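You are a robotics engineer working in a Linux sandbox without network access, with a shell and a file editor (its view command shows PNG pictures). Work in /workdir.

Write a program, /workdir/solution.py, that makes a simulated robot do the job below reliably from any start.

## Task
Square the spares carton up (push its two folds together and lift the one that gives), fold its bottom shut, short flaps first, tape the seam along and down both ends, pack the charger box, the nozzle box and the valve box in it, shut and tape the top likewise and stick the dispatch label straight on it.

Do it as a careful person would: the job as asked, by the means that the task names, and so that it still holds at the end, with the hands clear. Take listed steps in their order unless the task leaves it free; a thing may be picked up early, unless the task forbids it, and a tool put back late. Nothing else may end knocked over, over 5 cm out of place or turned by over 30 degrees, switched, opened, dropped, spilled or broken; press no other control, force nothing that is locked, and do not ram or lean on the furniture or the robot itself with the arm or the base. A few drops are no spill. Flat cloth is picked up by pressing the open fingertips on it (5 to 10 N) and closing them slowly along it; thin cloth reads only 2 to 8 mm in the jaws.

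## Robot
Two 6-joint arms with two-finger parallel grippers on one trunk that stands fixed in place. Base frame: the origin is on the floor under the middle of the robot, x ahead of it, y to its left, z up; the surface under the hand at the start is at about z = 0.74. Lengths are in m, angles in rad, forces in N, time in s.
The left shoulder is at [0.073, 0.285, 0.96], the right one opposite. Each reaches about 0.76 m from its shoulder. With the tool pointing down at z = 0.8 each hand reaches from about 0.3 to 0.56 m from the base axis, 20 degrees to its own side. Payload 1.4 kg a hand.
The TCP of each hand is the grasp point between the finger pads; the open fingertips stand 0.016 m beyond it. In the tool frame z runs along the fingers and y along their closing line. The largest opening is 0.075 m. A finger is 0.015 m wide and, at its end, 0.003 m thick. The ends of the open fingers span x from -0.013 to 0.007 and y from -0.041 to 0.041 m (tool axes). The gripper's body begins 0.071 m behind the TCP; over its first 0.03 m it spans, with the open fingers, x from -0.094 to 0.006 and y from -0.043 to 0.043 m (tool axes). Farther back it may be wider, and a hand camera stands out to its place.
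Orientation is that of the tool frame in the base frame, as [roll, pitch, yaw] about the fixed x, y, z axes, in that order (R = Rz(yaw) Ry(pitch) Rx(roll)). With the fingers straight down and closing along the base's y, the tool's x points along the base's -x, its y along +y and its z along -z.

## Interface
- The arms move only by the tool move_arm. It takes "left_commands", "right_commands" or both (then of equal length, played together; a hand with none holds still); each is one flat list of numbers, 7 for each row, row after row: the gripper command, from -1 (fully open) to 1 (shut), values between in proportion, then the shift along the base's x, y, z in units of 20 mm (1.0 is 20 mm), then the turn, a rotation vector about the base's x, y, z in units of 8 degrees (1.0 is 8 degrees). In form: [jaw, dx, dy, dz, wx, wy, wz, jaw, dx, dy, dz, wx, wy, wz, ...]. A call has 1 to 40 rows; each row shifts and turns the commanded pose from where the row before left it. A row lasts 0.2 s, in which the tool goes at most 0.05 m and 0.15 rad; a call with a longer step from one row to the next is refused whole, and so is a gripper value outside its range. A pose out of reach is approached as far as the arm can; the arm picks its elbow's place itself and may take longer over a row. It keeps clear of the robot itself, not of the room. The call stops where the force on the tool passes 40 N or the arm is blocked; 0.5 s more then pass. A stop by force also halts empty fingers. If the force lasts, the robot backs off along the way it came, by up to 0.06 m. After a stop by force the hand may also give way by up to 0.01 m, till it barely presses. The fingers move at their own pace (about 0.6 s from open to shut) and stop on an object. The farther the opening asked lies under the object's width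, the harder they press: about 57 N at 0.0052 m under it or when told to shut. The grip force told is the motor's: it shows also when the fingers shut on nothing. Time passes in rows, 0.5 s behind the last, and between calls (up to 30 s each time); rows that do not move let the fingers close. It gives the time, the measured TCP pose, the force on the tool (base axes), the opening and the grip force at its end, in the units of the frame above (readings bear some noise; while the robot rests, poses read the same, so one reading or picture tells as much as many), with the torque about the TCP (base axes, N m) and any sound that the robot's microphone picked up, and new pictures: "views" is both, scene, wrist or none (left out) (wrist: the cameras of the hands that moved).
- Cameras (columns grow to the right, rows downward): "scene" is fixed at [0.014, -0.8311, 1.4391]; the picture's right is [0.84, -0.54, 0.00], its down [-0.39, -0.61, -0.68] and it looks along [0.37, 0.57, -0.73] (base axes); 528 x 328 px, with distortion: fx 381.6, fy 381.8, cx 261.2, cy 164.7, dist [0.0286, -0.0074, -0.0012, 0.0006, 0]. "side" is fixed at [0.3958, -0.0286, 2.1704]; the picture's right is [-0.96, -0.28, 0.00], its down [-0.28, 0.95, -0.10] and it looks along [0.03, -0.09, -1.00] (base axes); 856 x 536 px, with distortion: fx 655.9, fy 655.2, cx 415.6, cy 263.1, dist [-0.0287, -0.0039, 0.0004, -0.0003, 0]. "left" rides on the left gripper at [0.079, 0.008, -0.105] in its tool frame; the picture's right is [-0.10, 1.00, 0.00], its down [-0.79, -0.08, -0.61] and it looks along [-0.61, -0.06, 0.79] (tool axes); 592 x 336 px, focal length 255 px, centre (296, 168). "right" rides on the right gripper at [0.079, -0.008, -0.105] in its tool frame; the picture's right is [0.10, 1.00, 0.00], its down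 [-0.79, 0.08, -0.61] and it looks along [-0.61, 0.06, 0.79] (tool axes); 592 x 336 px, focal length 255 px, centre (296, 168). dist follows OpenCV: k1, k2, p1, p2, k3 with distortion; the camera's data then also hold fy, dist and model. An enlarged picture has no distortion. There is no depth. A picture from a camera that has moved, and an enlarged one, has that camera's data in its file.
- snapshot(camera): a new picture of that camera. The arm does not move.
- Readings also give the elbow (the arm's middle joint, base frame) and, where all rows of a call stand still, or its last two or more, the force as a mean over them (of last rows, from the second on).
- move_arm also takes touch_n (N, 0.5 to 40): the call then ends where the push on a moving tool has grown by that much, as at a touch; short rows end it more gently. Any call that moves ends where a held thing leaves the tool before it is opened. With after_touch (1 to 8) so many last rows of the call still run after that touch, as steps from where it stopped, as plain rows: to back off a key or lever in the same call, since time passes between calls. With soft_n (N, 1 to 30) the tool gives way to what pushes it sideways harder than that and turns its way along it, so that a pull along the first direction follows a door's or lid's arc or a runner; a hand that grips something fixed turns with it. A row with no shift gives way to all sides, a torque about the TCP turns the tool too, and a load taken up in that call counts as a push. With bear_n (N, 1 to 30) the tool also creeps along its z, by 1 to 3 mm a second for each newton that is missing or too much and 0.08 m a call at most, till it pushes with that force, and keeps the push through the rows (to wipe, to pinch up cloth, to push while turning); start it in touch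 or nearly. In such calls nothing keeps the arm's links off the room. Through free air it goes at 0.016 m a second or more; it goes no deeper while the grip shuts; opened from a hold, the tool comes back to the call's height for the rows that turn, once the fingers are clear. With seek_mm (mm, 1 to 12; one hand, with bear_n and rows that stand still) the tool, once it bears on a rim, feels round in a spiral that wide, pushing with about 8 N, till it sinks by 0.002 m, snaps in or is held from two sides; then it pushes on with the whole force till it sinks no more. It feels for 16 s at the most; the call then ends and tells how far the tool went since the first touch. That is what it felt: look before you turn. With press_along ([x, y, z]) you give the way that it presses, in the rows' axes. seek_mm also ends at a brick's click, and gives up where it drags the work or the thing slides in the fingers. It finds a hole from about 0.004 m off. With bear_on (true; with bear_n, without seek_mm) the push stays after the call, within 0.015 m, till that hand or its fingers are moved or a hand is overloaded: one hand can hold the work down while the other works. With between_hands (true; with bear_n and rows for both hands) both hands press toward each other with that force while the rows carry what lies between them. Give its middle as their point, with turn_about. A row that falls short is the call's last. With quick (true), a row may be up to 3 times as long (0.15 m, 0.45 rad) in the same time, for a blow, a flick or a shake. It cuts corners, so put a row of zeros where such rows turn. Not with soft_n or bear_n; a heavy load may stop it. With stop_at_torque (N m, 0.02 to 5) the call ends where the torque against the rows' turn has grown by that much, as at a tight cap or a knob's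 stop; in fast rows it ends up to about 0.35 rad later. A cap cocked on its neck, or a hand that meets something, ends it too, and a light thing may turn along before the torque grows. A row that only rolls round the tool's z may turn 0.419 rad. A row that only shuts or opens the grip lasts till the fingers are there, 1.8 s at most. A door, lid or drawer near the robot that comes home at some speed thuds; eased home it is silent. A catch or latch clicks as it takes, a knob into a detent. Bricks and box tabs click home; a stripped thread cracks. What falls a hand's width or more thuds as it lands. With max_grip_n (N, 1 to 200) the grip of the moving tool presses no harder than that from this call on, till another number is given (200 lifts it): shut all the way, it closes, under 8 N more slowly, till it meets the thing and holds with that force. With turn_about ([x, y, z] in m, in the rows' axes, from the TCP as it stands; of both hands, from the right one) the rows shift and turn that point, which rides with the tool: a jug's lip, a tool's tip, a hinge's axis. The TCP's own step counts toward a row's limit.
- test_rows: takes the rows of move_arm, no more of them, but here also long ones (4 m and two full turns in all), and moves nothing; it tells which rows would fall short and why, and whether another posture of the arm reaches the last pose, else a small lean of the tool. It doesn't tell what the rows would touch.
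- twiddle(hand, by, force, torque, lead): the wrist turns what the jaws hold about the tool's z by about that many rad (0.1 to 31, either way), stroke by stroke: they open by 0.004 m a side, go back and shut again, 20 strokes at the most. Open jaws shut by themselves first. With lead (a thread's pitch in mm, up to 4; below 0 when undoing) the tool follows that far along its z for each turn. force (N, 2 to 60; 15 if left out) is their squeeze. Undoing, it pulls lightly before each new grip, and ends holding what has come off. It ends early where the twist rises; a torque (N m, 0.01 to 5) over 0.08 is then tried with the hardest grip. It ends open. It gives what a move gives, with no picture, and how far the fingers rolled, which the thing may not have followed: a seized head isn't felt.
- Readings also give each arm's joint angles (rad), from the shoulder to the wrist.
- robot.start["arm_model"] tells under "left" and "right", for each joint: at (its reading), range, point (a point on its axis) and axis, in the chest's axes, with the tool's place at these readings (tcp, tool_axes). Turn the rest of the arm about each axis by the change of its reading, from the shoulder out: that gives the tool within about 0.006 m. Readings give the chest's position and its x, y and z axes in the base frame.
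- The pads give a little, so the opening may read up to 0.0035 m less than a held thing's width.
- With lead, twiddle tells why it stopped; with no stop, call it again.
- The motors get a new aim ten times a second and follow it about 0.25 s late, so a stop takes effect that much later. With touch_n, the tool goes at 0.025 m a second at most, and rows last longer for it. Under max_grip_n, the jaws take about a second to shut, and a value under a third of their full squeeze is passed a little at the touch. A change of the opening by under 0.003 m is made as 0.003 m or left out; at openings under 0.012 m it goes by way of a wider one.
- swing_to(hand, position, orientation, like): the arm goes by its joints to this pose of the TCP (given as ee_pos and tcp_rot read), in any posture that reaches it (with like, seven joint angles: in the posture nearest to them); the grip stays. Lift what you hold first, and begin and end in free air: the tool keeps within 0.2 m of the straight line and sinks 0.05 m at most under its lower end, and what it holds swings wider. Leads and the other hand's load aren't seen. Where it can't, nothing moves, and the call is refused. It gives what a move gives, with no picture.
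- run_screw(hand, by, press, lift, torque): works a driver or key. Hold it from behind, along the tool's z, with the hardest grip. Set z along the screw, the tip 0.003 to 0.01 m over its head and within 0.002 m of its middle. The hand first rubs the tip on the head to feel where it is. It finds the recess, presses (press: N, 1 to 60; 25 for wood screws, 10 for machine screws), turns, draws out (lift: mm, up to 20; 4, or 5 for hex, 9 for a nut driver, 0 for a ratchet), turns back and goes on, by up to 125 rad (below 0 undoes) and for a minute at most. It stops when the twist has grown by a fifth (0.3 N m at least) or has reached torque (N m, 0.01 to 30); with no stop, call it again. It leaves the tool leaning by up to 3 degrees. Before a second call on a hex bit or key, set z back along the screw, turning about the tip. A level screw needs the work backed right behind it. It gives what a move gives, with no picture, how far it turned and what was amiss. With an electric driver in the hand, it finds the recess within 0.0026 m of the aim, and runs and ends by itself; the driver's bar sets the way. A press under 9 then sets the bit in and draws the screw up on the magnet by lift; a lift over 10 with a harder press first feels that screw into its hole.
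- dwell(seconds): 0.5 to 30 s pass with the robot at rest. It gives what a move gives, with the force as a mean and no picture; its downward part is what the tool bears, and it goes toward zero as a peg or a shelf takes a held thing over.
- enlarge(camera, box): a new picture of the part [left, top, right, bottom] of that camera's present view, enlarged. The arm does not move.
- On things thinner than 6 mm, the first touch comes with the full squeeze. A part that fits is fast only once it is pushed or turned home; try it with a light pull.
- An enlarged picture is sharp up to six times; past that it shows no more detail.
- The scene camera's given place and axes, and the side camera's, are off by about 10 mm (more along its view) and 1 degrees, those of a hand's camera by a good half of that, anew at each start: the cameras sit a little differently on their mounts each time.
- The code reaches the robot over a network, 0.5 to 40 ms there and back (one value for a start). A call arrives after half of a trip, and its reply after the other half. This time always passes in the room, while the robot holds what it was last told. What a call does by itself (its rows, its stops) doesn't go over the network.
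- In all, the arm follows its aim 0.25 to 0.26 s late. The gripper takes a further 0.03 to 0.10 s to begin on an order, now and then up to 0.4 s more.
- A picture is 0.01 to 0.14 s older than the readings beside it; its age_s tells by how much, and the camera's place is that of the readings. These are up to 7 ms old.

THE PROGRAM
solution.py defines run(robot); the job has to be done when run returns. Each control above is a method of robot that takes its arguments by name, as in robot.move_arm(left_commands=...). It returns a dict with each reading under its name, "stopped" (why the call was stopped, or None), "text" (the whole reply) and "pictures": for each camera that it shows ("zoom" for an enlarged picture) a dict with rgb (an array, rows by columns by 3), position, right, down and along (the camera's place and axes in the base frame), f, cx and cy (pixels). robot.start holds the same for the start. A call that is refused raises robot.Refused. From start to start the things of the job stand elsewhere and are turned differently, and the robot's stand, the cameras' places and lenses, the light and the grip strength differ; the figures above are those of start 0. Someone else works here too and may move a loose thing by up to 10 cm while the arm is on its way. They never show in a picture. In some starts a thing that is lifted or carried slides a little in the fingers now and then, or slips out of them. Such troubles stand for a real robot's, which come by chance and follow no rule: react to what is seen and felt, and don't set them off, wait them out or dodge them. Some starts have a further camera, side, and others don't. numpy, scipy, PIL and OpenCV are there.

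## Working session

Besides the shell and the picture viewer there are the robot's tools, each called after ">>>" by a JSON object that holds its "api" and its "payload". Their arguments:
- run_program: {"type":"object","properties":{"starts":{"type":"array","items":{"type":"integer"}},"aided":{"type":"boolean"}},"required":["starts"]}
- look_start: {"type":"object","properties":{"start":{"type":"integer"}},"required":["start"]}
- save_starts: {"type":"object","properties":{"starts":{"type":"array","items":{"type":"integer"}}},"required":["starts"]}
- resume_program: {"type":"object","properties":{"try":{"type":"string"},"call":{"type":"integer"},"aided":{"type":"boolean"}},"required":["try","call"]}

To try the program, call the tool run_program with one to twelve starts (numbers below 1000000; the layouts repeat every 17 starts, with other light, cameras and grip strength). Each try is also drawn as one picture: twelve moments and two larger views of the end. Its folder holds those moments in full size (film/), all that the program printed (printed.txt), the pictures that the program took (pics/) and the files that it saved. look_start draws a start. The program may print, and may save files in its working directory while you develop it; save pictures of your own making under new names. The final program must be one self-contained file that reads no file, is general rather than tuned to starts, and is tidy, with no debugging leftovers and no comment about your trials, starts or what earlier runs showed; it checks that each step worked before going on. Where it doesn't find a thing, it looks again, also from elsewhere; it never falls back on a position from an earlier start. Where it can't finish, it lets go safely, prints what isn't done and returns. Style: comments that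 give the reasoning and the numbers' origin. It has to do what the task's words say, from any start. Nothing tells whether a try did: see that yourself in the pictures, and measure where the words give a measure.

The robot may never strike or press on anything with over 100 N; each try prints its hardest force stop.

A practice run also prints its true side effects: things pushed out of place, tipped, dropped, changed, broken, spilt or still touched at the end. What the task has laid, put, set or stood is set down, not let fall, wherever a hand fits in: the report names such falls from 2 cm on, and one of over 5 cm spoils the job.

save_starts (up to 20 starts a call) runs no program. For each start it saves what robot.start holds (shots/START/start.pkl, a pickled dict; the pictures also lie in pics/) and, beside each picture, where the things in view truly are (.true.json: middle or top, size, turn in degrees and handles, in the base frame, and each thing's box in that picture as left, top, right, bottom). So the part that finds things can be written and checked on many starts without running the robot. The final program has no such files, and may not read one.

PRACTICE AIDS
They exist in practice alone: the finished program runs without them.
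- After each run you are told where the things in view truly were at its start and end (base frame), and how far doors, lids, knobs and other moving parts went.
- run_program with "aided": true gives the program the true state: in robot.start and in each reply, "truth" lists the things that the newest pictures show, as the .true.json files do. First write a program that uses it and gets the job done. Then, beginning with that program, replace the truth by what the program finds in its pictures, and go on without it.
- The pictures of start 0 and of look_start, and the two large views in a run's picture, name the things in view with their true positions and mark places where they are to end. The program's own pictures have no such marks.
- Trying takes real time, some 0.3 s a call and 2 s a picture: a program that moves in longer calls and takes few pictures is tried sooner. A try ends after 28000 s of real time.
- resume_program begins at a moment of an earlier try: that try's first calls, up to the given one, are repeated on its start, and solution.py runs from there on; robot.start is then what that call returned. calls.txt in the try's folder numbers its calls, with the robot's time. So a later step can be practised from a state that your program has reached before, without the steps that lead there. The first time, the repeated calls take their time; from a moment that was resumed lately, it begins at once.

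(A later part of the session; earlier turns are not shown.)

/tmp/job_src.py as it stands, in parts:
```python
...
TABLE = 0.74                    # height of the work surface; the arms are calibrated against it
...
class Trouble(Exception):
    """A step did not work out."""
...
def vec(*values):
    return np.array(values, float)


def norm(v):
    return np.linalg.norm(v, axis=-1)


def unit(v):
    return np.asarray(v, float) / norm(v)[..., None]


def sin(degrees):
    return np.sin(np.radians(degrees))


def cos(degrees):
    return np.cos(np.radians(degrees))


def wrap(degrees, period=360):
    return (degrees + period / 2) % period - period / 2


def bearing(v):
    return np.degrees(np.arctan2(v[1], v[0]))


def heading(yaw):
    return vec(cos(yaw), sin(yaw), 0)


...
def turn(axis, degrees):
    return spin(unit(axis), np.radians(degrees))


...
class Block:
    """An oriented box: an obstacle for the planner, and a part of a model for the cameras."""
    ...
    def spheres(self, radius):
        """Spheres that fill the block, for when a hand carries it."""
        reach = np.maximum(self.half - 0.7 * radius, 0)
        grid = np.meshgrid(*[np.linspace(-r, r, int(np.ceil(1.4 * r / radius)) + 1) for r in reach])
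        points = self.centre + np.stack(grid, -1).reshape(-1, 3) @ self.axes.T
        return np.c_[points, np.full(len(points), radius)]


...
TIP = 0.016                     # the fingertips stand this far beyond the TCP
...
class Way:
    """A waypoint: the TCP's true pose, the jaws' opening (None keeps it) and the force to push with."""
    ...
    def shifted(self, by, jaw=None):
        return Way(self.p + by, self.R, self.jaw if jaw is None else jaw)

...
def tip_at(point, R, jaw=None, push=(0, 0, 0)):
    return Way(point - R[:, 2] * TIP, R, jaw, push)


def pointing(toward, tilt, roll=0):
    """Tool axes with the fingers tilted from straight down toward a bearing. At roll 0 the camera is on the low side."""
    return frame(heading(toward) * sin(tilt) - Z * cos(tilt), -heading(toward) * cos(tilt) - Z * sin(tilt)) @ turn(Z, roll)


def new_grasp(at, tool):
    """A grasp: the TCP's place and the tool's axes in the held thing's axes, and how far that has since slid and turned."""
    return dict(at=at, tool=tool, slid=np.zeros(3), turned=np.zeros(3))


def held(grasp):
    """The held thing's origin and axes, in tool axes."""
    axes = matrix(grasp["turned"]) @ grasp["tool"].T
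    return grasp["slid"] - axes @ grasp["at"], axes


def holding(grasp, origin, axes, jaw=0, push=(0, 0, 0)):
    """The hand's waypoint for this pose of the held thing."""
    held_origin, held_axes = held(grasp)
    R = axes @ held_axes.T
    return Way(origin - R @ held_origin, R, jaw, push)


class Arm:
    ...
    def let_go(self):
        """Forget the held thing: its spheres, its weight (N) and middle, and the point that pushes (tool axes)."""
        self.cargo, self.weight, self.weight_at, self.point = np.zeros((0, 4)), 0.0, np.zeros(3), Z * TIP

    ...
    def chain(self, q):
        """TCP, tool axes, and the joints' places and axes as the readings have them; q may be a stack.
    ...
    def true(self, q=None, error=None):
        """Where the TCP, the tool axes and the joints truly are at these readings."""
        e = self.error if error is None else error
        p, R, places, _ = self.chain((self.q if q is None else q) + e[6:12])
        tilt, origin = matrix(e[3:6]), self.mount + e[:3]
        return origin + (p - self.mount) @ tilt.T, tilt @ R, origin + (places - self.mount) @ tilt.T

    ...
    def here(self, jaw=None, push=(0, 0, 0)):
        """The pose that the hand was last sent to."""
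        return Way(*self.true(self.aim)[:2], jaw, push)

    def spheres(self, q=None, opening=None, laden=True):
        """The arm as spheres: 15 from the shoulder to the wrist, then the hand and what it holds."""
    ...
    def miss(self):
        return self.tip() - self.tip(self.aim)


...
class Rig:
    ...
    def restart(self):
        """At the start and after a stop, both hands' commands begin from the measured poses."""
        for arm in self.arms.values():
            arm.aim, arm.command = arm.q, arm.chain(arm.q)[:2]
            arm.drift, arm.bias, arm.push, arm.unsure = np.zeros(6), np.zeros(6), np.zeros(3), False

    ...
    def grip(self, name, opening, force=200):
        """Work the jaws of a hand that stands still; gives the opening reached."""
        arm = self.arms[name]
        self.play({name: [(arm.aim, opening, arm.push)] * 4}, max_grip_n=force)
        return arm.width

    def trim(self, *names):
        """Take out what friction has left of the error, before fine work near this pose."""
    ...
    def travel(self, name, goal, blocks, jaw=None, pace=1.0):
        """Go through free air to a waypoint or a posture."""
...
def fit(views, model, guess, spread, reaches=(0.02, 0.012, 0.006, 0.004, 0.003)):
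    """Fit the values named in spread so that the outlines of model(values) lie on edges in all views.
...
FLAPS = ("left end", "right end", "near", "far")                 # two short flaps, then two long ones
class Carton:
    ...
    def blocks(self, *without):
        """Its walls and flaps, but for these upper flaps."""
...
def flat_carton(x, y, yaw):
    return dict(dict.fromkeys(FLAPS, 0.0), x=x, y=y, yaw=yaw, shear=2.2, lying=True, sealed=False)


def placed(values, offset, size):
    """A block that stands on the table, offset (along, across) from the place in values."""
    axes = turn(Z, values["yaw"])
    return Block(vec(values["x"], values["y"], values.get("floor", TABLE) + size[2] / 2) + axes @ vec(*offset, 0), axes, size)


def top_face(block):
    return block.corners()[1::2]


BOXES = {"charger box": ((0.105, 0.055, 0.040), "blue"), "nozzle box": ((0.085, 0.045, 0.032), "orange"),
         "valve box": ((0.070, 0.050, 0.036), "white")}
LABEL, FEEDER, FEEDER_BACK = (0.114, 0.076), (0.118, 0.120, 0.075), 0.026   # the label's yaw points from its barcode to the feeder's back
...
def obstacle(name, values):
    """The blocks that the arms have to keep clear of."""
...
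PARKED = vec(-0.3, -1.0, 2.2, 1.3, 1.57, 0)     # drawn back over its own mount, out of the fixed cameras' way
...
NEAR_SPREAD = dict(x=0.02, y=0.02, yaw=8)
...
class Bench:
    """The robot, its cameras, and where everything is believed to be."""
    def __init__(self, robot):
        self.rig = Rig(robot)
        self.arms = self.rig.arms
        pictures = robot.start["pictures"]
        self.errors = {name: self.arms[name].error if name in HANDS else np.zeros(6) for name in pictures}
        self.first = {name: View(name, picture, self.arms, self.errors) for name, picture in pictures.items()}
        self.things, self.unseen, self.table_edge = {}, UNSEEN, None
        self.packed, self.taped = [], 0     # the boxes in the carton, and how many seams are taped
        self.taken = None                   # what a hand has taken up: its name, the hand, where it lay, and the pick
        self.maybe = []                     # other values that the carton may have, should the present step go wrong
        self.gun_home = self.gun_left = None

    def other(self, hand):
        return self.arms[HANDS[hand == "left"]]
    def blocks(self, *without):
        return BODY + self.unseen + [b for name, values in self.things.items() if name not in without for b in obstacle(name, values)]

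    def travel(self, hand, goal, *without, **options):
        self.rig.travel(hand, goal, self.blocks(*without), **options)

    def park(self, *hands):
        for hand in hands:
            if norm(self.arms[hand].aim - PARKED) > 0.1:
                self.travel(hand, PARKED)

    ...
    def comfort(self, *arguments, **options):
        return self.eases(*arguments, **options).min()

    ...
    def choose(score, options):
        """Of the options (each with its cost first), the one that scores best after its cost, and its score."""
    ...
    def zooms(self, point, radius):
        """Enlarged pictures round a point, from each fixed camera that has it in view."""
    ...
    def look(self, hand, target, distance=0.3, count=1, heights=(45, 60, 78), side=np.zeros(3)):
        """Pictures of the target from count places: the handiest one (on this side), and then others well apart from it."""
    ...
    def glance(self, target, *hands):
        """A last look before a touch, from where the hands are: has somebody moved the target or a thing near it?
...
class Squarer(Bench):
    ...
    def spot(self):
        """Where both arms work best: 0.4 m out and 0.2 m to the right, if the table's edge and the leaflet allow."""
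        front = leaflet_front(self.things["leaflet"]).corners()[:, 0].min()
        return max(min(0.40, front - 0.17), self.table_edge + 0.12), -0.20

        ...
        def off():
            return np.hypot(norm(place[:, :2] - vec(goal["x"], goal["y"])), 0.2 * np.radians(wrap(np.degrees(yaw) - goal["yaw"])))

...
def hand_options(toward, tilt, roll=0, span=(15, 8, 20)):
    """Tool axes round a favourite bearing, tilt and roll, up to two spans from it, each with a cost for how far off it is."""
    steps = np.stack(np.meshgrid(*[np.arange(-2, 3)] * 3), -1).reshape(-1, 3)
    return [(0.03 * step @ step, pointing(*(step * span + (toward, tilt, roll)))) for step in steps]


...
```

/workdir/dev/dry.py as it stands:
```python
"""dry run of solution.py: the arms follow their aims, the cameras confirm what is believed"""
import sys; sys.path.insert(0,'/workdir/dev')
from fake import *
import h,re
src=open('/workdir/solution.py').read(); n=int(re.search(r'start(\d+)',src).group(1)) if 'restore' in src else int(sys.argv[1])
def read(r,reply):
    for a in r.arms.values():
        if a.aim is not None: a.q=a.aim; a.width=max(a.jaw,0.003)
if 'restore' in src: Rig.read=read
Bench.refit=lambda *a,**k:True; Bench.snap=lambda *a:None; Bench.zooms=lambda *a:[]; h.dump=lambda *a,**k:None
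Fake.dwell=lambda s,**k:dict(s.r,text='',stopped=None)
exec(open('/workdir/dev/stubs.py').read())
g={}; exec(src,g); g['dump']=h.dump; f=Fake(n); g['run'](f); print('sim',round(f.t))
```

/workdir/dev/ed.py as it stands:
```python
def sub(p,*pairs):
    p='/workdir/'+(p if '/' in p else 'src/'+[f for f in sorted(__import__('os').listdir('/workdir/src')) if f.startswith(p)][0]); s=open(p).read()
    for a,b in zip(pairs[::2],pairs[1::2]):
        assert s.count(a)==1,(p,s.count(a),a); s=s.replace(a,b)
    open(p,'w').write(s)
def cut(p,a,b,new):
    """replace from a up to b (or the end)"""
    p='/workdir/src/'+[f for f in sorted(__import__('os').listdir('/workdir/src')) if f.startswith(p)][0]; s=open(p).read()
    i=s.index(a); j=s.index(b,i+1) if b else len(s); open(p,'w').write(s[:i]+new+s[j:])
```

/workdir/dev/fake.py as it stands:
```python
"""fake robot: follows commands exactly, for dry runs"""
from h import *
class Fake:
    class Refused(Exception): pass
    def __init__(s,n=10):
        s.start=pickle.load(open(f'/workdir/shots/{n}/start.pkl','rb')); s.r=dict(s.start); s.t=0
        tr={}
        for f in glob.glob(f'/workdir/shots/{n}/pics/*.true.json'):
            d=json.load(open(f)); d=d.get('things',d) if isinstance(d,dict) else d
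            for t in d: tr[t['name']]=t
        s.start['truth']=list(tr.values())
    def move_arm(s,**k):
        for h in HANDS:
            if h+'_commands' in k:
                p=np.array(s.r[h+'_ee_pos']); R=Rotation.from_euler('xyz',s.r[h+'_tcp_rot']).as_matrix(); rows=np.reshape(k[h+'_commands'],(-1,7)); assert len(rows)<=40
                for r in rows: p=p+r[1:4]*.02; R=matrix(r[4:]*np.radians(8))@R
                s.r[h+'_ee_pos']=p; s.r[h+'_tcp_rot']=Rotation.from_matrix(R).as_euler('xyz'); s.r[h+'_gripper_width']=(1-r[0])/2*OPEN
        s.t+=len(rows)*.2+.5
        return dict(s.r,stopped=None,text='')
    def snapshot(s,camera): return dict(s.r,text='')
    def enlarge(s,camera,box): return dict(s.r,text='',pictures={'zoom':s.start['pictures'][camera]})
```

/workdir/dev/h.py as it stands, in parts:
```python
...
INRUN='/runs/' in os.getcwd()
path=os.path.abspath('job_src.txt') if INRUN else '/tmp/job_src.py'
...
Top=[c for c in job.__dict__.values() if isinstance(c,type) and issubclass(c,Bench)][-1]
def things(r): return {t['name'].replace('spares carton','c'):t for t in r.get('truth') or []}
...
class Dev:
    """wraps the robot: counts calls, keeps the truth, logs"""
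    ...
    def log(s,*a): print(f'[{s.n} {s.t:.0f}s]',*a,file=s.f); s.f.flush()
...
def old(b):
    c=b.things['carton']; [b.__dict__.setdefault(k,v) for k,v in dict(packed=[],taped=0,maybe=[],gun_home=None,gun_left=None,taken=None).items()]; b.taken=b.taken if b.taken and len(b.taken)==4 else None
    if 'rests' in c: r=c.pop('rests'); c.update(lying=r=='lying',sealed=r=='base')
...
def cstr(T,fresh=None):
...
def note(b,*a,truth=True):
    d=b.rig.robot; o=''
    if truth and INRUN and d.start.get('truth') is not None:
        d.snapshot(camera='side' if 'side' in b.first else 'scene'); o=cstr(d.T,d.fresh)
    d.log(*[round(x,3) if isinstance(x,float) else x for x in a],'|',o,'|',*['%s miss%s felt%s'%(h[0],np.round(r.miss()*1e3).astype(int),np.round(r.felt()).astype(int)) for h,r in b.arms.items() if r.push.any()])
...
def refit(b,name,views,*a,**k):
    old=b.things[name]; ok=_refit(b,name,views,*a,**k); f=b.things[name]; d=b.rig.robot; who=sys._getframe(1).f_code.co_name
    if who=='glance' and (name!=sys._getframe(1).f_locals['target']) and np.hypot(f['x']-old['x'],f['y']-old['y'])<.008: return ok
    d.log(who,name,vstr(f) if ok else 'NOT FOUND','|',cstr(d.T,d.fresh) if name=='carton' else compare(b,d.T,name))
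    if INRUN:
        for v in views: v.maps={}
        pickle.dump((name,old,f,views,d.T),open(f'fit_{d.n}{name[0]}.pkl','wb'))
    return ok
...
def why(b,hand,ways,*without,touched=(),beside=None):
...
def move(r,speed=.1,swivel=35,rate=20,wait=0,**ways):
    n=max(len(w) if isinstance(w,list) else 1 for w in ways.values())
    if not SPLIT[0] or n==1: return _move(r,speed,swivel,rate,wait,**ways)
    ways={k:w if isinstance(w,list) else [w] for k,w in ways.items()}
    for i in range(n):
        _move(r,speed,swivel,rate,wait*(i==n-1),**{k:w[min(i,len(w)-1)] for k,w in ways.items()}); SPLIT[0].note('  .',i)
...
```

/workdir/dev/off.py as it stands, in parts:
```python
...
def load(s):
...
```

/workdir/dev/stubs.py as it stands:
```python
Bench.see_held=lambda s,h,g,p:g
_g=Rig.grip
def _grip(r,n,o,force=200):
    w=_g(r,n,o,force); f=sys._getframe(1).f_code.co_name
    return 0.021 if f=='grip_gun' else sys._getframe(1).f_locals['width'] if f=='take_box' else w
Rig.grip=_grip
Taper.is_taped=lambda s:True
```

>>> {"api": "resume_program", "payload": {"try": "076_start13", "call": 875, "aided": true}}

```text
start 13: the program ran to its end; ended at 1054 s after 25 calls; force stops 0; side effects: spares label is still touched; picture: runs/077_start13/film.png
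truly, at the start (base frame, m): spares carton middle [0.416, -0.183, 0.742], turned -78.0 degrees; charger box middle [0.542, 0.272, 0.76], turned 33.0 degrees; spares carton inside top [0.373, -0.193, 0.828], turned -78.0 degrees; nozzle box middle [0.34, 0.076, 0.756], turned -5.0 degrees; valve box middle [0.349, 0.194, 0.758], turned 171.0 degrees; dispatch label middle [0.598, 0.122, 0.815], turned -84.0 degrees; spares carton left bottom flap middle [0.321, -0.168, 0.749], turned to 0.0 degrees (shut 90.0, open 0.0); spares carton front bottom flap middle [0.325, -0.203, 0.742], turned to 0.0 degrees (shut 90.0, open 0.0); spares carton left wall middle [0.409, -0.149, 0.749], turned to 2.0 degrees (shut 90.0, open 0.0); spares carton left top flap middle [0.497, -0.13, 0.749], turned to 0.0 degrees (shut 90.0, open 0.0); spares carton back bottom flap middle [0.36, -0.369, 0.752], turned to 0.0 degrees (shut 90.0, open 0.0); spares carton front top flap middle [0.508, -0.164, 0.742], turned to 0.0 degrees (shut 90.0, open 0.0); spares carton back wall middle [0.452, -0.349, 0.752], turned to 178.0 degrees (shut 90.0, open 0.0); spares carton right bottom flap middle [0.371, -0.403, 0.745], turned to -0.0 degrees (shut 90.0, open 0.0); spares carton right wall middle [0.459, -0.384, 0.745], turned to 2.0 degrees (shut 90.0, open 0.0); spares carton back top flap middle [0.543, -0.33, 0.752], turned to 0.0 degrees (shut 90.0, open 0.0)
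truly, at the end (base frame, m): spares carton middle [0.476, -0.175, 0.792], turned -64.0 degrees; charger box middle [0.379, -0.263, 0.767], turned -61.0 degrees; spares carton inside top [0.399, -0.213, 0.748], turned -64.0 degrees; valve box middle [0.4, -0.279, 0.805], turned 28.0 degrees; dispatch label middle [0.589, 0.126, 0.881], turned -84.0 degrees; label feeder middle [0.624, 0.125, 0.777], turned -83.0 degrees; spares carton back top flap middle [0.361, -0.235, 0.843], turned to 90.2 degrees (shut 90.0, open 0.0); spares carton back wall middle [0.322, -0.254, 0.792], turned to 90.9 degrees (shut 90.0, open 0.0); spares carton left wall middle [0.345, -0.105, 0.792], turned to 89.1 degrees (shut 90.0, open 0.0); spares carton left top flap middle [0.365, -0.143, 0.833], turned to 98.6 degrees (shut 90.0, open 0.0); spares carton right top flap middle [0.433, -0.285, 0.839], turned to 89.9 degrees (shut 90.0, open 0.0); spares carton front top flap middle [0.438, -0.194, 0.843], turned to 90.0 degrees (shut 90.0, open 0.0); spares carton back bottom flap middle [0.361, -0.235, 0.742], turned to 90.0 degrees (shut 90.0, open 0.0); spares carton left bottom flap middle [0.365, -0.143, 0.745], turned to 89.7 degrees (shut 90.0, open 0.0); spares carton right wall middle [0.453, -0.324, 0.792], turned to 89.1 degrees (shut 90.0, open 0.0); spares carton front bottom flap middle [0.438, -0.194, 0.742], turned to 90.0 degrees (shut 90.0, open 0.0)
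truly, parts that move: spares carton left bottom flap turns from 90 (shut) to 0 (open) degrees: 0 at the start, 0 to 89.7 on the way, 89.7 at the end; spares carton front bottom flap turns from 90 (shut) to 0 (open) degrees: 0 at the start, 0 to 90 on the way, 90 at the end; spares carton left wall turns from 90 (shut) to 0 (open) degrees: 2 at the start, 2 to 89.1 on the way, 89.1 at the end; spares carton left top flap turns from 90 (shut) to 0 (open) degrees: 0 at the start, 0 to 98.6 on the way, 98.6 at the end; spares carton back bottom flap turns from 90 (shut) to 0 (open) degrees: 0 at the start, 0 to 90 on the way, 90 at the end; spares carton front top flap turns from 90 (shut) to 0 (open) degrees: 0 at the start, 0 to 90 on the way, 90 at the end; spares carton back wall turns from 90 (shut) to 0 (open) degrees: 178 at the start, 90.9 to 178 on the way, 90.9 at the end; spares carton right bottom flap turns from 90 (shut) to 0 (open) degrees: -0 at the start, -0 to 89.7 on the way, 89.7 at the end
```

```bash
cd /workdir; cat runs/077_start13/log.txt; dev/S 077 -9
```

```text
[881 1036s] x 0.588 y 0.126 yaw 6 height 0 (0.00 0) 0.07406938068817646 0.9461538461538461
[881 1036s] [15, 0, 90] 1.0
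[885 1046s] [0.    0.002 0.   ]
[888 1048s] [ 0.     0.001 -0.   ]
[889 1050s] 0.0002
[892 1050s] {'name': 'dispatch label', 'centre': [0.598, 0.122, 0.82], 'size': [0.076, 0.114, 0.0], 'yaw': -83.0, 'tilt': 0, 'foot_top_z': [0.815, 0.824]}
[896 1052s] {'name': 'dispatch label', 'centre': [0.594, 0.126, 0.826], 'size': [0.076, 0.114, 0.0], 'yaw': -84.0, 'tilt': 14, 'foot_top_z': [0.815, 0.837]}
[900 1054s] {'name': 'dispatch label', 'centre': [0.589, 0.126, 0.881], 'size': [0.076, 0.114, 0.0], 'yaw': -84.0, 'tilt': 30, 'foot_top_z': [0.855, 0.908]} 0.0002
['966_left.png', '967_zoom.png', '968_zoom.png', '970_left.png', '971_zoom.png', '972_zoom.png', '974_left.png', '975_zoom.png', '976_zoom.png']
```

View /workdir/pics/a.png

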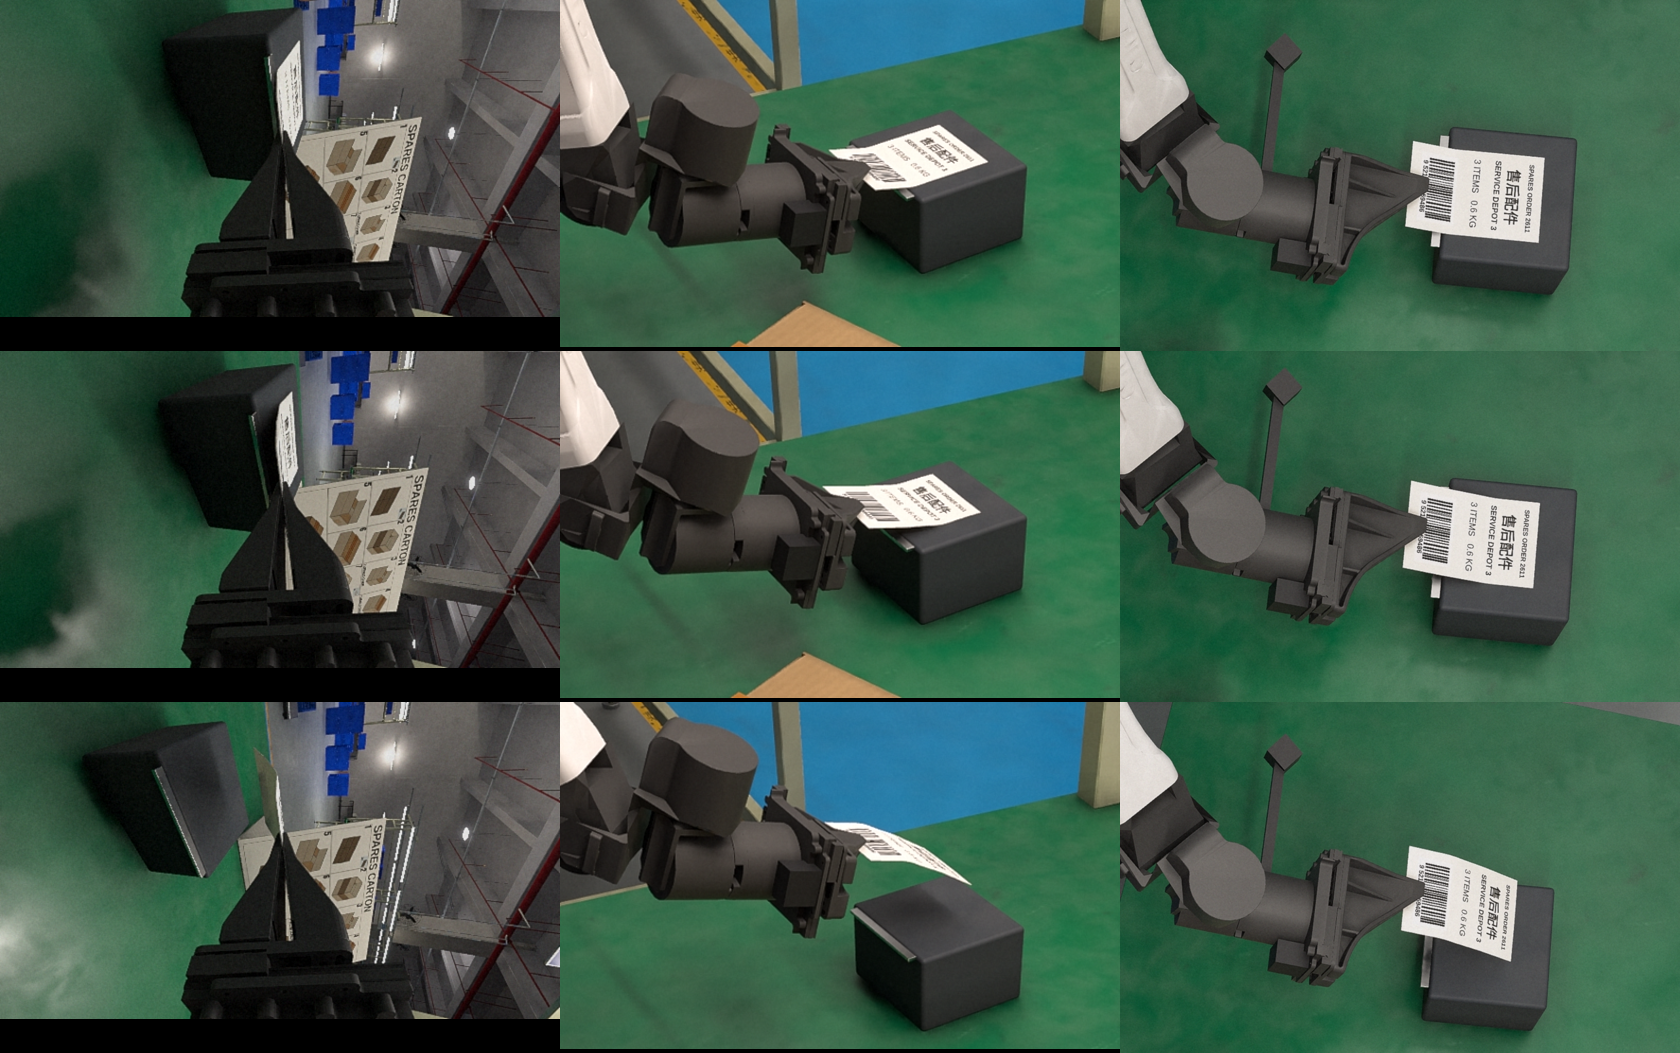

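```bash
cd /workdir; ls dev | tr '\n' ' '; ls shots | tr '\n' ' '; grep -l truths17 dev/*.py /tmp/*.py 2>/dev/null; python - <<'E'
import pickle
T=pickle.load(open('/workdir/dev/truths17.pkl','rb'))
print(type(T),len(T))
for n in range(17):
    t=T[n]; t=t if isinstance(t,dict) else {x['name']:x for x in t}
    if n==0: print(list(t))
    g=lambda k:(t[k]['centre'][:2],t[k]['yaw']) if k in t else None
    print(n,g('dispatch label'),g('label feeder'),g('carton leaflet'),g('red tape gun'))
E
```

```text
L M R S T U __pycache__ base.py cache cal.pkl calfit.py calfit2.py camfit.py crop.py dry.py ed.py fake.py fiterr.py fitkin.py flaptest.py geom.py h.py kin.py l layouts.py off.py ortho.py rig2.py search1.py search2.py search3.py search4.py search5.py search6.py search7.py sheet.py showfit.py showgun.py sph.py stubs.py survey.py t1.py t2.py truths.pkl truths17.pkl 0 1 10 100 1000 1001 101 102 103 11 12 123456 13 14 15 16 17 18 19 2 20 29 3 4 46 5 500000 5002 5003 6 654321 7 77777 8 9 900001 999999 <class 'dict'> 17
['c', 'charger box', 'c inside', 'nozzle box', 'valve box', 'dispatch label', 'c left wall', 'c left bottom flap', 'c front bottom flap', 'c left top flap', 'c front top flap', 'c back wall', 'c back bottom flap', 'c back top flap', 'c right wall', 'c right bottom flap', 'c right top flap', 'carton leaflet', 'label feeder', 'red tape gun', 'spares carton', 'spares carton inside', 'spares carton left wall', 'spares carton left bottom flap', 'spares carton front bottom flap', 'spares carton left top flap', 'spares carton front top flap', 'spares carton back wall', 'spares carton back bottom flap', 'spares carton back top flap', 'spares carton right wall', 'spares carton right bottom flap']
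0 ([0.508, 0.052], -117.0) ([0.532, 0.04], -117.0) ([0.703, -0.324], -79.0) ([0.475, -0.716], 21.0)
1 ([0.556, 0.089], -90.0) ([0.582, 0.088], -90.0) ([0.777, -0.22], -98.0) ([0.527, -0.571], 2.0)
2 ([0.53, 0.02], -90.0) None None None
3 ([0.574, 0.115], -123.0) ([0.596, 0.101], -123.0) ([0.851, -0.069], -107.0) ([0.594, -0.507], 30.0)
4 ([0.63, 0.07], -90.0) ([0.656, 0.07], -90.0) None None
5 ([0.545, 0.111], -108.0) ([0.57, 0.104], -108.0) None ([0.521, -0.608], -8.0)
6 ([0.58, -0.03], -90.0) ([0.606, -0.03], -90.0) None None
7 ([0.364, 0.084], -92.0) ([0.39, 0.084], -92.0) ([0.656, -0.246], -91.0) ([0.359, -0.615], 25.0)
8 ([0.381, 0.084], -86.0) ([0.407, 0.086], -86.0) ([0.668, -0.138], -80.0) ([0.439, -0.547], 21.0)
9 ([0.63, -0.03], -90.0) ([0.656, -0.03], -90.0) None ([0.529, -0.676], 10.0)
10 ([0.58, 0.07], -90.0) ([0.606, 0.07], -90.0) ([0.839, -0.25], -90.0) ([0.479, -0.576], 10.0)
11 ([0.578, 0.09], -119.0) None None None
12 ([0.589, -0.006], -79.0) ([0.614, -0.002], -79.0) None ([0.533, -0.667], 18.0)
13 ([0.598, 0.122], -84.0) ([0.624, 0.125], -84.0) None ([0.551, -0.593], -7.0)
14 ([0.582, 0.055], -94.0) ([0.608, 0.053], -94.0) ([0.84, -0.269], -94.0) ([0.499, -0.621], 1.0)
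15 ([0.661, 0.017], -105.0) None None None
16 ([0.629, 0.089], -82.0) ([0.655, 0.093], -82.0) None ([0.557, -0.485], 4.0)
```

```bash
cd /workdir; cat dev/layouts.py; ls dev/cache; python - <<'E'
import pickle
T=pickle.load(open('/workdir/dev/truths17.pkl','rb'))
for n in range(17):
    t=T[n]
    g=lambda k:'%.2f,%.2f,%d'%(*t[k]['centre'][:2],t[k]['yaw']) if k in t else None
    print(n,g('c'),g('charger box'),g('nozzle box'),g('valve box'))
E
```

```text
import json,glob,numpy as np,cv2
ims=[]
for s in range(17):
    T={}
    for f in glob.glob(f'/workdir/shots/{s}/pics/*.true.json'):
        t=json.load(open(f))
        for x in (t if isinstance(t,list) else t['things']): T[x['name']]=x
    im=np.full((300,400,3),255,np.uint8)
    def P(p): return (int(200-(p[1]+0.18)*330),int(290-p[0]*330))
    def rect(c,yaw,a,b,col,off=(0,0)):
        u=np.array([np.cos(np.radians(yaw)),np.sin(np.radians(yaw))]); v=np.array([-u[1],u[0]]); c=np.array(c[:2])+u*off[0]+v*off[1]
        cv2.polylines(im,[np.array([P(c+u*i*a/2+v*j*b/2) for i,j in((1,1),(1,-1),(-1,-1),(-1,1))])],True,col,1)
    if 'spares carton' not in T: T['spares carton']=dict(centre=[0,0,0],yaw=0); print(s,'no carton')
    c=T['spares carton']; rect(c['centre'],c['yaw'],.41,.276,(0,90,160),(0.085,0)); rect(c['centre'],c['yaw'],.24,.1,(0,90,160))
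    for n,a,b,col in(('charger box',.105,.055,(255,0,0)),('nozzle box',.085,.045,(0,128,255)),('valve box',.05,.07,(90,90,90))):
        if n in T: rect(T[n]['centre'],T[n]['yaw'],a,b,col)
    for n in T:
        if 'feeder' in n or 'dispenser' in n: rect(T[n]['centre'],T[n]['yaw'],.12,.118,(0,0,0))
    if 'dispatch label' in T: l=T['dispatch label']; rect(l['centre'],l['yaw'],.076,.114,(200,0,200)); rect(l['centre'],l['yaw'],.12,.118,(0,0,0),(0,0.026))
    if 'red tape gun' in T: l=T['red tape gun']; rect(l['centre'],l['yaw'],.31,.13,(0,0,255))
    for y in(.3,-.3): cv2.circle(im,P((.06,y)),8,(0,0,0),-1)
    cv2.putText(im,str(s),(4,14),0,.5,(0,0,0))
    ims.append(im)
ims.append(np.zeros_like(ims[0]))
cv2.imwrite('/workdir/pics/layouts.png',np.vstack([np.hstack(ims[i:i+3]) for i in range(0,18,3)]))
print(list(T))
09e784c3.pkl
1051de15.pkl
28f8a31b.pkl
91dab44d.pkl
ab358024.pkl
0 0.32,-0.27,-80 0.29,-0.05,86 0.29,0.22,100 0.30,0.09,-172
1 0.38,-0.19,-96 0.31,0.06,89 0.45,0.06,128 0.36,0.29,166
2 None 0.47,0.16,59 0.30,0.06,134 0.29,0.18,37
3 0.51,-0.17,-106 0.50,0.30,-161 0.40,0.07,-152 0.60,0.24,-175
4 None 0.40,0.14,-97 0.52,0.14,-25 0.55,0.24,143
5 0.44,-0.13,-74 0.34,0.16,-58 0.45,0.17,-93 0.42,0.29,66
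6 None 0.36,0.08,63 0.48,-0.01,44 0.47,0.17,58
7 0.36,-0.13,-76 0.20,0.17,-97 0.42,0.23,-19 0.56,0.16,74
8 0.29,-0.15,-64 0.53,0.24,-161 0.25,0.15,68 0.35,0.23,90
9 0.49,-0.23,-90 0.42,0.12,141 0.49,0.01,114 0.58,0.15,-85
10 0.45,-0.14,-90 0.58,0.21,-68 0.45,0.09,-167 0.40,0.23,-20
11 None 0.30,0.11,-82 0.46,0.05,70 0.38,0.25,113
12 0.42,-0.24,-1 0.33,0.02,-151 0.57,0.19,147 0.48,-0.00,110
13 0.42,-0.18,-78 0.54,0.27,33 0.34,0.08,-5 0.35,0.19,171
14 0.40,-0.18,-57 0.34,0.14,-53 0.47,0.13,-168 0.60,0.21,57
15 None 0.35,0.07,-100 0.55,0.16,135 0.42,0.19,83
16 0.44,-0.13,-79 0.69,0.21,179 0.48,0.30,49 0.43,0.12,-2
```

```bash
cd /workdir; cat > src/j_label.py <<'E'


# ---------------------------------------------------------------------------------------------
# The label
# ---------------------------------------------------------------------------------------------

NIP = 0.014         # the fingertips come this far over the label's end; 20 mm of it stand out from the feeder
LANE = 0.042        # from the seam to the label's middle: it lies along one long flap, as the leaflet shows


def label_model(values):
    return [(top_face(placed(values, (0, 0), (*LABEL, values["height"]))), "white")]


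def spine(droop):
    """Four points along the middle of the label as it hangs from one end, in its own axes. It bends like a beam."""
    return np.cumsum([np.zeros(3)] + [LABEL[0] / 3 * vec(cos(a), 0, -sin(a)) for a in droop * vec(0.3, 0.85, 1)], axis=0)


def label_parts(origin, axes, droop):
    edges = origin + (spine(droop)[:, None] + np.outer((-0.5, 0.5), Y) * LABEL[1]) @ axes.T
    return [(edges[i:i + 2].reshape(4, 3), "white") for i in range(3)]


def label_grasp(skew, roll):
    """One finger above the label's end and one below. Its free end hangs 18 degrees lower than the fingers point."""
    tool = pointing(skew, 90, roll)
    return dict(new_grasp(X * (NIP - 0.004 * abs(sin(skew))) - tool[:, 2] * TIP, tool), droop=18.0)


class Labeller(Packer):
    """Takes the label off its feeder with the left hand and sticks it on."""

    def see_label(self, views, values, support):
        """The label's values as it lies flat on the feeder or the carton; None if it is not there."""
        for view in views:
            view.screens = self.blocks(support)
        label = fit(views, label_model, values, dict(NEAR_SPREAD, height=0.004))
        self.note("label", vec(*[label[k] for k in ("x", "y", "yaw", "height")]), label.support, label.count, truth=False)
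        return label if label.support > 0.5 else None

    @staticmethod
    def peeling(label, grasp, pitch):
        """Waypoints that bring the open fingers round the label's overhanging end, and lift it off."""
        along, axes = heading(label["yaw"]), turn(Z, label["yaw"]) @ turn(Y, pitch)
        tips = vec(label["x"], label["y"], TABLE + label["height"]) - along * (LABEL[0] / 2 - NIP)
        way = holding(grasp, tips - axes[:, 0] * NIP, axes, 0.026)
        return [way.shifted(-0.045 * along), way.shifted(-0.025 * along), way, way.shifted(Z * 0.03, 0), way.shifted(Z * 0.1, 0)]

    def laying(self, grasp, side, pitch):
        """Waypoints that set the label's free end on the carton, and then swing the held end down about it to 15 mm above the top."""
        carton = self.carton
        axes = carton.axes @ turn(Y, pitch)
        end, chord = carton.top + carton.w * side * LANE + carton.u * LABEL[0] / 2, axes @ spine(grasp["droop"])[-1]
        ways = [holding(grasp, end - chord + Z * height, axes) for height in (0.05, 0.015, 0)]
        for share in (0.25, 0.5, 0.75, 1):
            slope = np.interp(share, (0, 1), (np.degrees(np.arcsin(-unit(chord)[2])), 10))
            ways.append(holding(grasp, end - (norm(chord) - 0.003 * share) * (carton.u * cos(slope) - Z * sin(slope)), axes))
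        return ways

    def plan_laying(self, grasp):
        def ease(side, pitch):
            ways = self.laying(grasp, side, pitch)
            return self.comfort("left", ways + [ways[-1].shifted(-0.045 * self.carton.u)], "carton", touched=self.carton.blocks())

        return self.choose(ease, [(pitch / 100 + 0.02 * side, side, pitch) for side in (-1, 1) for pitch in range(20, 56, 5)])

    def plan_peeling(self, label):
        """The grasp and pitch that suit both the feeder and the carton best, and how well they do."""
        def ease(grasp, pitch, laying_ease):
            return min(self.comfort("left", self.peeling(label, grasp, pitch), "feeder", touched=obstacle("feeder", label)[:1]), laying_ease)

        grasps = [(abs(skew) / 100, label_grasp(skew, roll)) for skew in range(-75, 31, 15) for roll in (90, -90)]
        grasps = [(cost, grasp, self.plan_laying(grasp)[1]) for cost, grasp in grasps]
        (grasp, pitch, _), best = self.choose(ease, [(cost + pitch / 80, grasp, pitch, e) for cost, grasp, e in grasps for pitch in range(5, 46, 5)])
        return grasp, pitch, best

    def take_label(self):
        rig, left = self.rig, self.arms["left"]
        self.park("right")
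        guess = dict(self.things["feeder"], height=FEEDER[2])
        middle = vec(guess["x"], guess["y"], TABLE + FEEDER[2])
        views = self.look("left", middle, 0.2, 3, (35, 55, 78))
        self.refit("feeder", views + self.zooms(middle, 0.3))
        label = self.see_label(views, dict(guess, **self.things["feeder"]), "feeder")
        if not label:
            raise Trouble("the label is not on its feeder")
        grasp, pitch, ease = self.plan_peeling(label)
        self.note("peel", grasp["tool"][:, 2], grasp["tool"][:, 0], pitch, ease, truth=False)
        before, near, way, *lifts = self.peeling(label, grasp, pitch)
        self.travel("left", before)
        self.glance("feeder", "left")
        rig.move(speed=0.05, left=near)
        rig.trim("left")
        rig.move(speed=0.03, left=way)
        rig.trim("left")
        rig.grip("left", 0)
        rig.move(speed=0.04, left=lifts)
        origin, axes = held(grasp)
        left.cargo = Block(origin + axes @ vec(0.065, 0, -0.015), axes, (0.11, 0.085, 0.035)).spheres(0.02)
        self.label = grasp

    def see_held_label(self):
        """Measure how the label hangs from the fingers; None if it does not."""
        def model(values):
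            origin, axes = held(values)
            return label_parts(p + R @ origin, R @ axes, values["droop"])

        p, R, _ = self.arms["left"].true()
        middle = model(self.label)[1][0].mean(0)
        views = self.look("right", middle, 0.24, 2, (45, 60, 78), self.carton.u)
        self.glance("carton", "right")
        views += self.zooms(middle, 0.12)
        for view in views:
            view.screens = self.blocks()
        spread = dict(slid=vec(0.006, 0.002, 0.006), turned=vec(0.06, 0.12, 0.06), droop=10)
        best = fit(views, model, self.label, spread)
        self.note("hangs", best["slid"], np.degrees(best["turned"]), best["droop"], best.support, best.count, truth=False)
        return best if best.support > 0.4 else None

    def rubbing(self, side, R):
        """The right hand's waypoints: down onto the label's free half, and then to and fro all over it."""
        carton = self.carton

        def way(along, across, height, force):
            return tip_at(carton.top + carton.u * along + carton.w * (side * LANE + across) + Z * height, R, 0, -Z * force)

        lanes = [way(along, across, 0.002, 4) for i, across in enumerate((0, 0.015, 0.03, -0.015, -0.03)) for along in (0.048, -0.048)[::(-1) ** i]]
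        return [way(0.045, 0, 0.05, 0), way(0.035, 0, 0.012, 0), way(0.035, 0, 0.002, 5)] + lanes

    def stick_label(self):
        rig, (left, right) = self.rig, self.arms.values()
        (side, pitch), ease = self.plan_laying(self.label)
        self.travel("left", self.laying(self.label, side, pitch)[0])
        grasp = self.see_held_label()
        if not grasp:
            raise Trouble("the label is not in the fingers")
        ways = self.laying(grasp, side, pitch)
        holding_down = tip_at(self.carton.top + self.carton.w * side * LANE - self.carton.u * 0.1 + Z * 0.005, ways[-1].R, 0, -5 * Z)
        (R,), rub_ease = self.choose(lambda R: min(self.comfort("right", part, "carton", touched=self.carton.blocks(), beside=[other])
                                                   for part, other in ((self.rubbing(side, R)[:3], ways[-1]), (self.rubbing(side, R)[3:], holding_down))),
                                     hand_options(self.carton.yaw + 150, 20, 0, (25, 10, 30)))
        self.note("lay", side, pitch, ease, wrap(bearing(R[:, 2]) - self.carton.yaw), np.degrees(np.arccos(-R[2, 2])), rub_ease, truth=False)
        rubs = self.rubbing(side, R)
        rig.move(speed=0.05, left=ways[1])
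        rig.trim("left")
        self.peek("before")
        rig.move(speed=0.02, left=ways[2])
        self.peek("touch")
        rig.move(speed=0.04, left=ways[3:])
        left.let_go()
        self.label = None
        self.peek("laid")
        self.travel("right", rubs[0])
        rig.move(speed=0.05, right=rubs[1:3])
        rig.grip("left", 0.013)
        self.peek("open")
        rig.move(speed=0.03, left=left.here().shifted(-0.04 * self.carton.u))
        self.peek("off")
        rig.move(speed=0.05, left=[Way(holding_down.p + Z * 0.01, holding_down.R, 0), holding_down])
        rig.move(speed=0.05, right=rubs[3:5])
        self.peek("stroke")
        rig.move(speed=0.05, right=rubs[5:])
        rig.move(**{hand: [arm.here(), arm.here().shifted(Z * 0.05)] for hand, arm in self.arms.items()})
        self.peek("done")
E
cat >> dev/h.py <<'E'
def peek(b,tag):
    d=b.rig.robot
    if INRUN:
        v=b.first['side' if 'side' in b.first else 'scene']; b.zooms(b.carton.top+Z*.02,.13); t=d.T.get('dispatch label') or {}
        d.log(tag,t.get('centre'),t.get('yaw'),t.get('tilt'),t.get('foot_top_z'),cstr(d.T,d.fresh)[-42:],*[np.round(a.miss()*1e3) for a in b.arms.values()])
Bench.peek=peek
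E
sed -i 's/dict(packed=\[\],taped=0,maybe=\[\],/dict(label=None,packed=[],taped=0,maybe=[],/' dev/h.py
python - <<'E'
import sys; sys.path.insert(0,'dev')
from ed import *
sub('e',"        self.gun_home = self.gun_left = None\n","        self.gun_home = self.gun_left = None\n        self.label = None                   # the left hand's grasp on the label while it has it\n")
E
cat > dev/lay.py <<'E'
"""a bench for layout n with everything where it truly is"""
from fake import *
TR=pickle.load(open('/workdir/dev/truths17.pkl','rb'))
def bench(n):
    f=Fake(n); d=Dev(f); b=Top(d); T=TR[n]; b.unseen=[]; b.table_edge=0.17
    v=lambda k,dy=0,**o:dict(x=T[k]['centre'][0],y=T[k]['centre'][1],yaw=wrap(T[k]['yaw']+dy),**o)
    b.things['feeder']=v('dispatch label',90)
    b.things['leaflet']=v('carton leaflet',90) if 'carton leaflet' in T else dict(x=.82,y=-.25,yaw=0)
    b.things['gun']=v('red tape gun') if 'red tape gun' in T else dict(x=.52,y=-.6,yaw=10)
    for k,dy in(('charger box',0),('nozzle box',0),('valve box',90)): b.things[k]=v(k,dy,name=k)
    c=v('c') if 'c' in T else dict(x=.45,y=-.17,yaw=-90); u=heading(c['yaw'])
    b.things['carton']=flat_carton(c['x']+.085*u[0],c['y']+.085*u[1],c['yaw'])
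    for a in b.arms.values(): a.q=PARKED.copy()
    b.rig.restart()
    for hd,a in b.arms.items(): p,R=a.chain(a.q)[:2]; f.r[hd+'_ee_pos']=p; f.r[hd+'_tcp_rot']=Rotation.from_matrix(R).as_euler('xyz')
    return b,d
E
cat > /tmp/t.py <<'E'
import sys; sys.path.insert(0,'/workdir/dev')
from lay import *
for n in range(17):
    b,d=bench(n)
    for k in BOXES: del b.things[k]
    x,y=b.spot(); b.things['carton']=dict(b.things['carton'],x=x,y=y,yaw=-63,shear=90,lying=False,sealed=True,**dict.fromkeys(FLAPS,90.))
    L=dict(b.things['feeder'],height=.075); t=time.time()
    g,p,e=b.plan_peeling(L); print(n,'%.2f %.2f %d'%(L['x'],L['y'],L['yaw']),'skew %.0f'%bearing(g['tool'][:,2]),'camera left' if g['tool'][1,0]>0 else 'right','pitch',p,'%.2f'%e,b.plan_laying(g),'%.1fs'%(time.time()-t), why(b,'left',b.peeling(L,g,p),'feeder',touched=obstacle('feeder',L)[:1]) if e<.6 else '')
E
python /tmp/t.py
```

```text
0 0.51 0.05 -27 skew 0 camera left pitch 30 1.00 ([1, 20], 1.0) 0.4s 
1 0.56 0.09 0 skew 0 camera left pitch 15 1.00 ([1, 20], 1.0) 0.4s 
2 0.53 0.02 0 skew -15 camera left pitch 20 0.95 ([-1, 20], 1.0) 0.5s 
3 0.57 0.12 -33 skew 0 right pitch 20 1.00 ([1, 20], 1.0) 0.4s 
4 0.63 0.07 0 skew 0 camera left pitch 10 1.00 ([1, 20], 1.0) 0.4s 
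5 0.55 0.11 -18 skew 0 camera left pitch 25 1.00 ([1, 20], 1.0) 0.4s 
6 0.58 -0.03 0 skew -30 right pitch 25 0.85 ([1, 30], 1.0) 0.6s 
7 0.36 0.08 -2 skew -45 right pitch 45 -0.47 ([1, 25], 0.20797229998845443) 0.7s J3 -0.00 body -7 | J3 0.07 body -6 | J3 0.17 body 4 | J3 0.15 touch 24 | J3 0.23 body 66
8 0.38 0.08 4 skew 0 camera left pitch 45 -0.24 ([1, 20], 1.0) 0.7s J5 0.54 body -3 | J5 0.56 body 8 | J5 0.59 body 22 | J5 0.59 body 46 | J5 0.59 body 72
9 0.63 -0.03 0 skew -30 right pitch 25 0.89 ([1, 30], 1.0) 0.6s 
10 0.58 0.07 0 skew 0 camera left pitch 15 1.00 ([1, 20], 1.0) 0.4s 
11 0.58 0.09 -29 skew 0 camera left pitch 25 1.00 ([1, 20], 1.0) 0.4s 
12 0.59 -0.01 11 skew -30 right pitch 25 0.53 ([1, 30], 1.0) 0.7s J6 0.16 carto 16 | J6 0.18 carto 13 | J6 0.19 carto 11 | J6 0.19 touch 34 | J6 0.19 self 81
13 0.60 0.12 6 skew 0 camera left pitch 15 1.00 ([1, 20], 1.0) 0.4s 
14 0.58 0.06 -4 skew 0 camera left pitch 15 1.00 ([1, 20], 1.0) 0.4s 
15 0.66 0.02 -15 skew 0 camera left pitch 10 1.00 ([1, 20], 1.0) 0.3s 
16 0.63 0.09 8 skew 0 camera left pitch 10 1.00 ([1, 20], 1.0) 0.3s 
```

```bash
cd /workdir; cat > /tmp/t.py <<'E'
import sys; sys.path.insert(0,'/workdir/dev')
from lay import *
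for n in (7,8):
    b,d=bench(n)
    for k in BOXES: del b.things[k]
    x,y=b.spot(); b.things['carton']=dict(b.things['carton'],x=x,y=y,yaw=-63,shear=90,lying=False,sealed=True,**dict.fromkeys(FLAPS,90.))
    L=dict(b.things['feeder'],height=.075); print(n,x,y)
    for hand in HANDS:
      res=[]
      for skew,roll,pitch,twist,off in product(range(-105,106,15),(90,-90),range(0,61,10),range(-40,41,10),(0,.02)):
        if (hand=='left' and skew>15) or (hand=='right' and skew<15): continue
        g=label_grasp(skew,roll); along=heading(L['yaw']); axes=turn(Z,L['yaw'])@turn(Y,pitch)@turn(X,twist)
        tips=vec(L['x'],L['y'],.815)-along*(LABEL[0]/2-NIP)-np.cross(Z,along)*off*np.sign(skew)
        w=holding(g,tips-axes[:,0]*NIP,axes,.026); W=[w.shifted(-.03*along),w,w.shifted(Z*.08)]
        e=b.comfort(hand,W,'feeder',touched=obstacle('feeder',L)[:1])
        if e>.3: res.append((round(np.degrees(np.arccos(axes[2,2]))),skew,roll,pitch,twist,off,round(e,2)))
      res.sort(); print(hand,len(res)); [print('  ',r) for r in res[:8]]; [print('  s',r) for r in sorted(res,key=lambda r:abs(r[1])+r[0]*.5)[:4]]
E
python /tmp/t.py
```

```text
7 0.38491019714122376 -0.2
left 154
   (30, -90, -90, 0, 30, 0.02, 0.58)
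   (31, -90, -90, 10, 30, 0.02, 0.61)
   (36, -90, -90, 20, 30, 0.02, 0.58)
   (36, -75, -90, 30, 20, 0.02, 0.51)
   (40, -90, -90, 0, 40, 0, 0.51)
   (40, -90, -90, 0, 40, 0.02, 0.55)
   (41, -90, -90, 10, 40, 0, 0.31)
   (41, -90, -90, 10, 40, 0.02, 0.75)
  s (60, 0, 90, 60, 0, 0, 0.72)
  s (60, 0, 90, 60, 0, 0.02, 0.72)
  s (61, 0, 90, 60, -10, 0, 1.0)
  s (61, 0, 90, 60, -10, 0.02, 1.0)
right 61
   (31, 90, -90, 10, -30, 0, 0.41)
   (41, 90, 90, 10, -40, 0, 0.31)
   (44, 60, 90, 40, -20, 0, 0.51)
   (44, 75, -90, 20, -40, 0, 0.49)
   (44, 75, -90, 20, -40, 0.02, 0.44)
   (44, 75, 90, 20, -40, 0, 0.53)
   (44, 90, -90, 20, -40, 0, 0.44)
   (48, 45, 90, 40, -30, 0, 0.44)
  s (60, 15, -90, 60, 0, 0, 0.47)
  s (60, 15, -90, 60, 0, 0.02, 0.42)
  s (61, 15, -90, 60, 10, 0, 0.74)
  s (61, 15, -90, 60, 10, 0.02, 0.69)
8 0.36557457170160623 -0.2
left 238
   (20, -90, -90, 0, 20, 0.02, 0.32)
   (30, -90, -90, 0, 30, 0.02, 0.69)
   (31, -90, -90, 10, 30, 0.02, 0.61)
   (31, -75, -90, 30, 10, 0.02, 0.33)
   (36, -90, -90, 20, 30, 0.02, 0.58)
   (36, -75, -90, 20, 30, 0.02, 0.64)
   (36, -75, -90, 30, 20, 0.02, 0.63)
   (36, -75, 90, 30, 20, 0, 0.52)
  s (50, 0, 90, 50, 0, 0, 1.0)
  s (50, 0, 90, 50, 0, 0.02, 1.0)
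  s (51, 0, 90, 50, -10, 0, 0.9)
  s (51, 0, 90, 50, -10, 0.02, 0.9)
right 103
   (31, 75, -90, 10, -30, 0, 0.64)
   (31, 75, -90, 10, -30, 0.02, 0.53)
   (36, 60, -90, 20, -30, 0, 0.4)
   (36, 60, -90, 20, -30, 0.02, 0.49)
   (40, 90, 90, 0, -40, 0, 0.71)
   (41, 45, 90, 40, -10, 0, 0.42)
   (41, 60, -90, 30, -30, 0, 0.54)
   (41, 60, -90, 30, -30, 0.02, 0.49)
  s (50, 15, -90, 50, 0, 0, 0.39)
  s (50, 15, -90, 50, 0, 0.02, 0.49)
  s (51, 15, -90, 50, 10, 0, 0.8)
  s (51, 15, -90, 50, 10, 0.02, 0.89)
```

```bash
cd /workdir; python - <<'E'
import sys; sys.path.insert(0,'dev')
from ed import *
sub('j',"for pitch in range(5, 46, 5)])","for pitch in range(5, 66, 5)])")
E
cat >> dev/stubs.py <<'E'
Labeller.see_label=lambda s,v,values,sup:values
def _shl(s): s.look("right",s.carton.top+Z*.07,0.24,2,(45,60,78),s.carton.u); return s.label
Labeller.see_held_label=_shl
E
dev/R 076_start13/state_875 'steps(b,d,"take_label","stick_label"); b.park("left","right"); b.peek("end")'; python dev/dry.py
```

```text
[878 0s] peel [ 1.  0. -0.] [-0.  1. -0.] 15 1.0 |  |
[886 0s] DONE take_label
[889 0s] lay -1 20 -1.007 150.0 30.0 -1.106 |  |
[902 0s] DONE stick_label
[902 0s] cpu 4
sim 85
```

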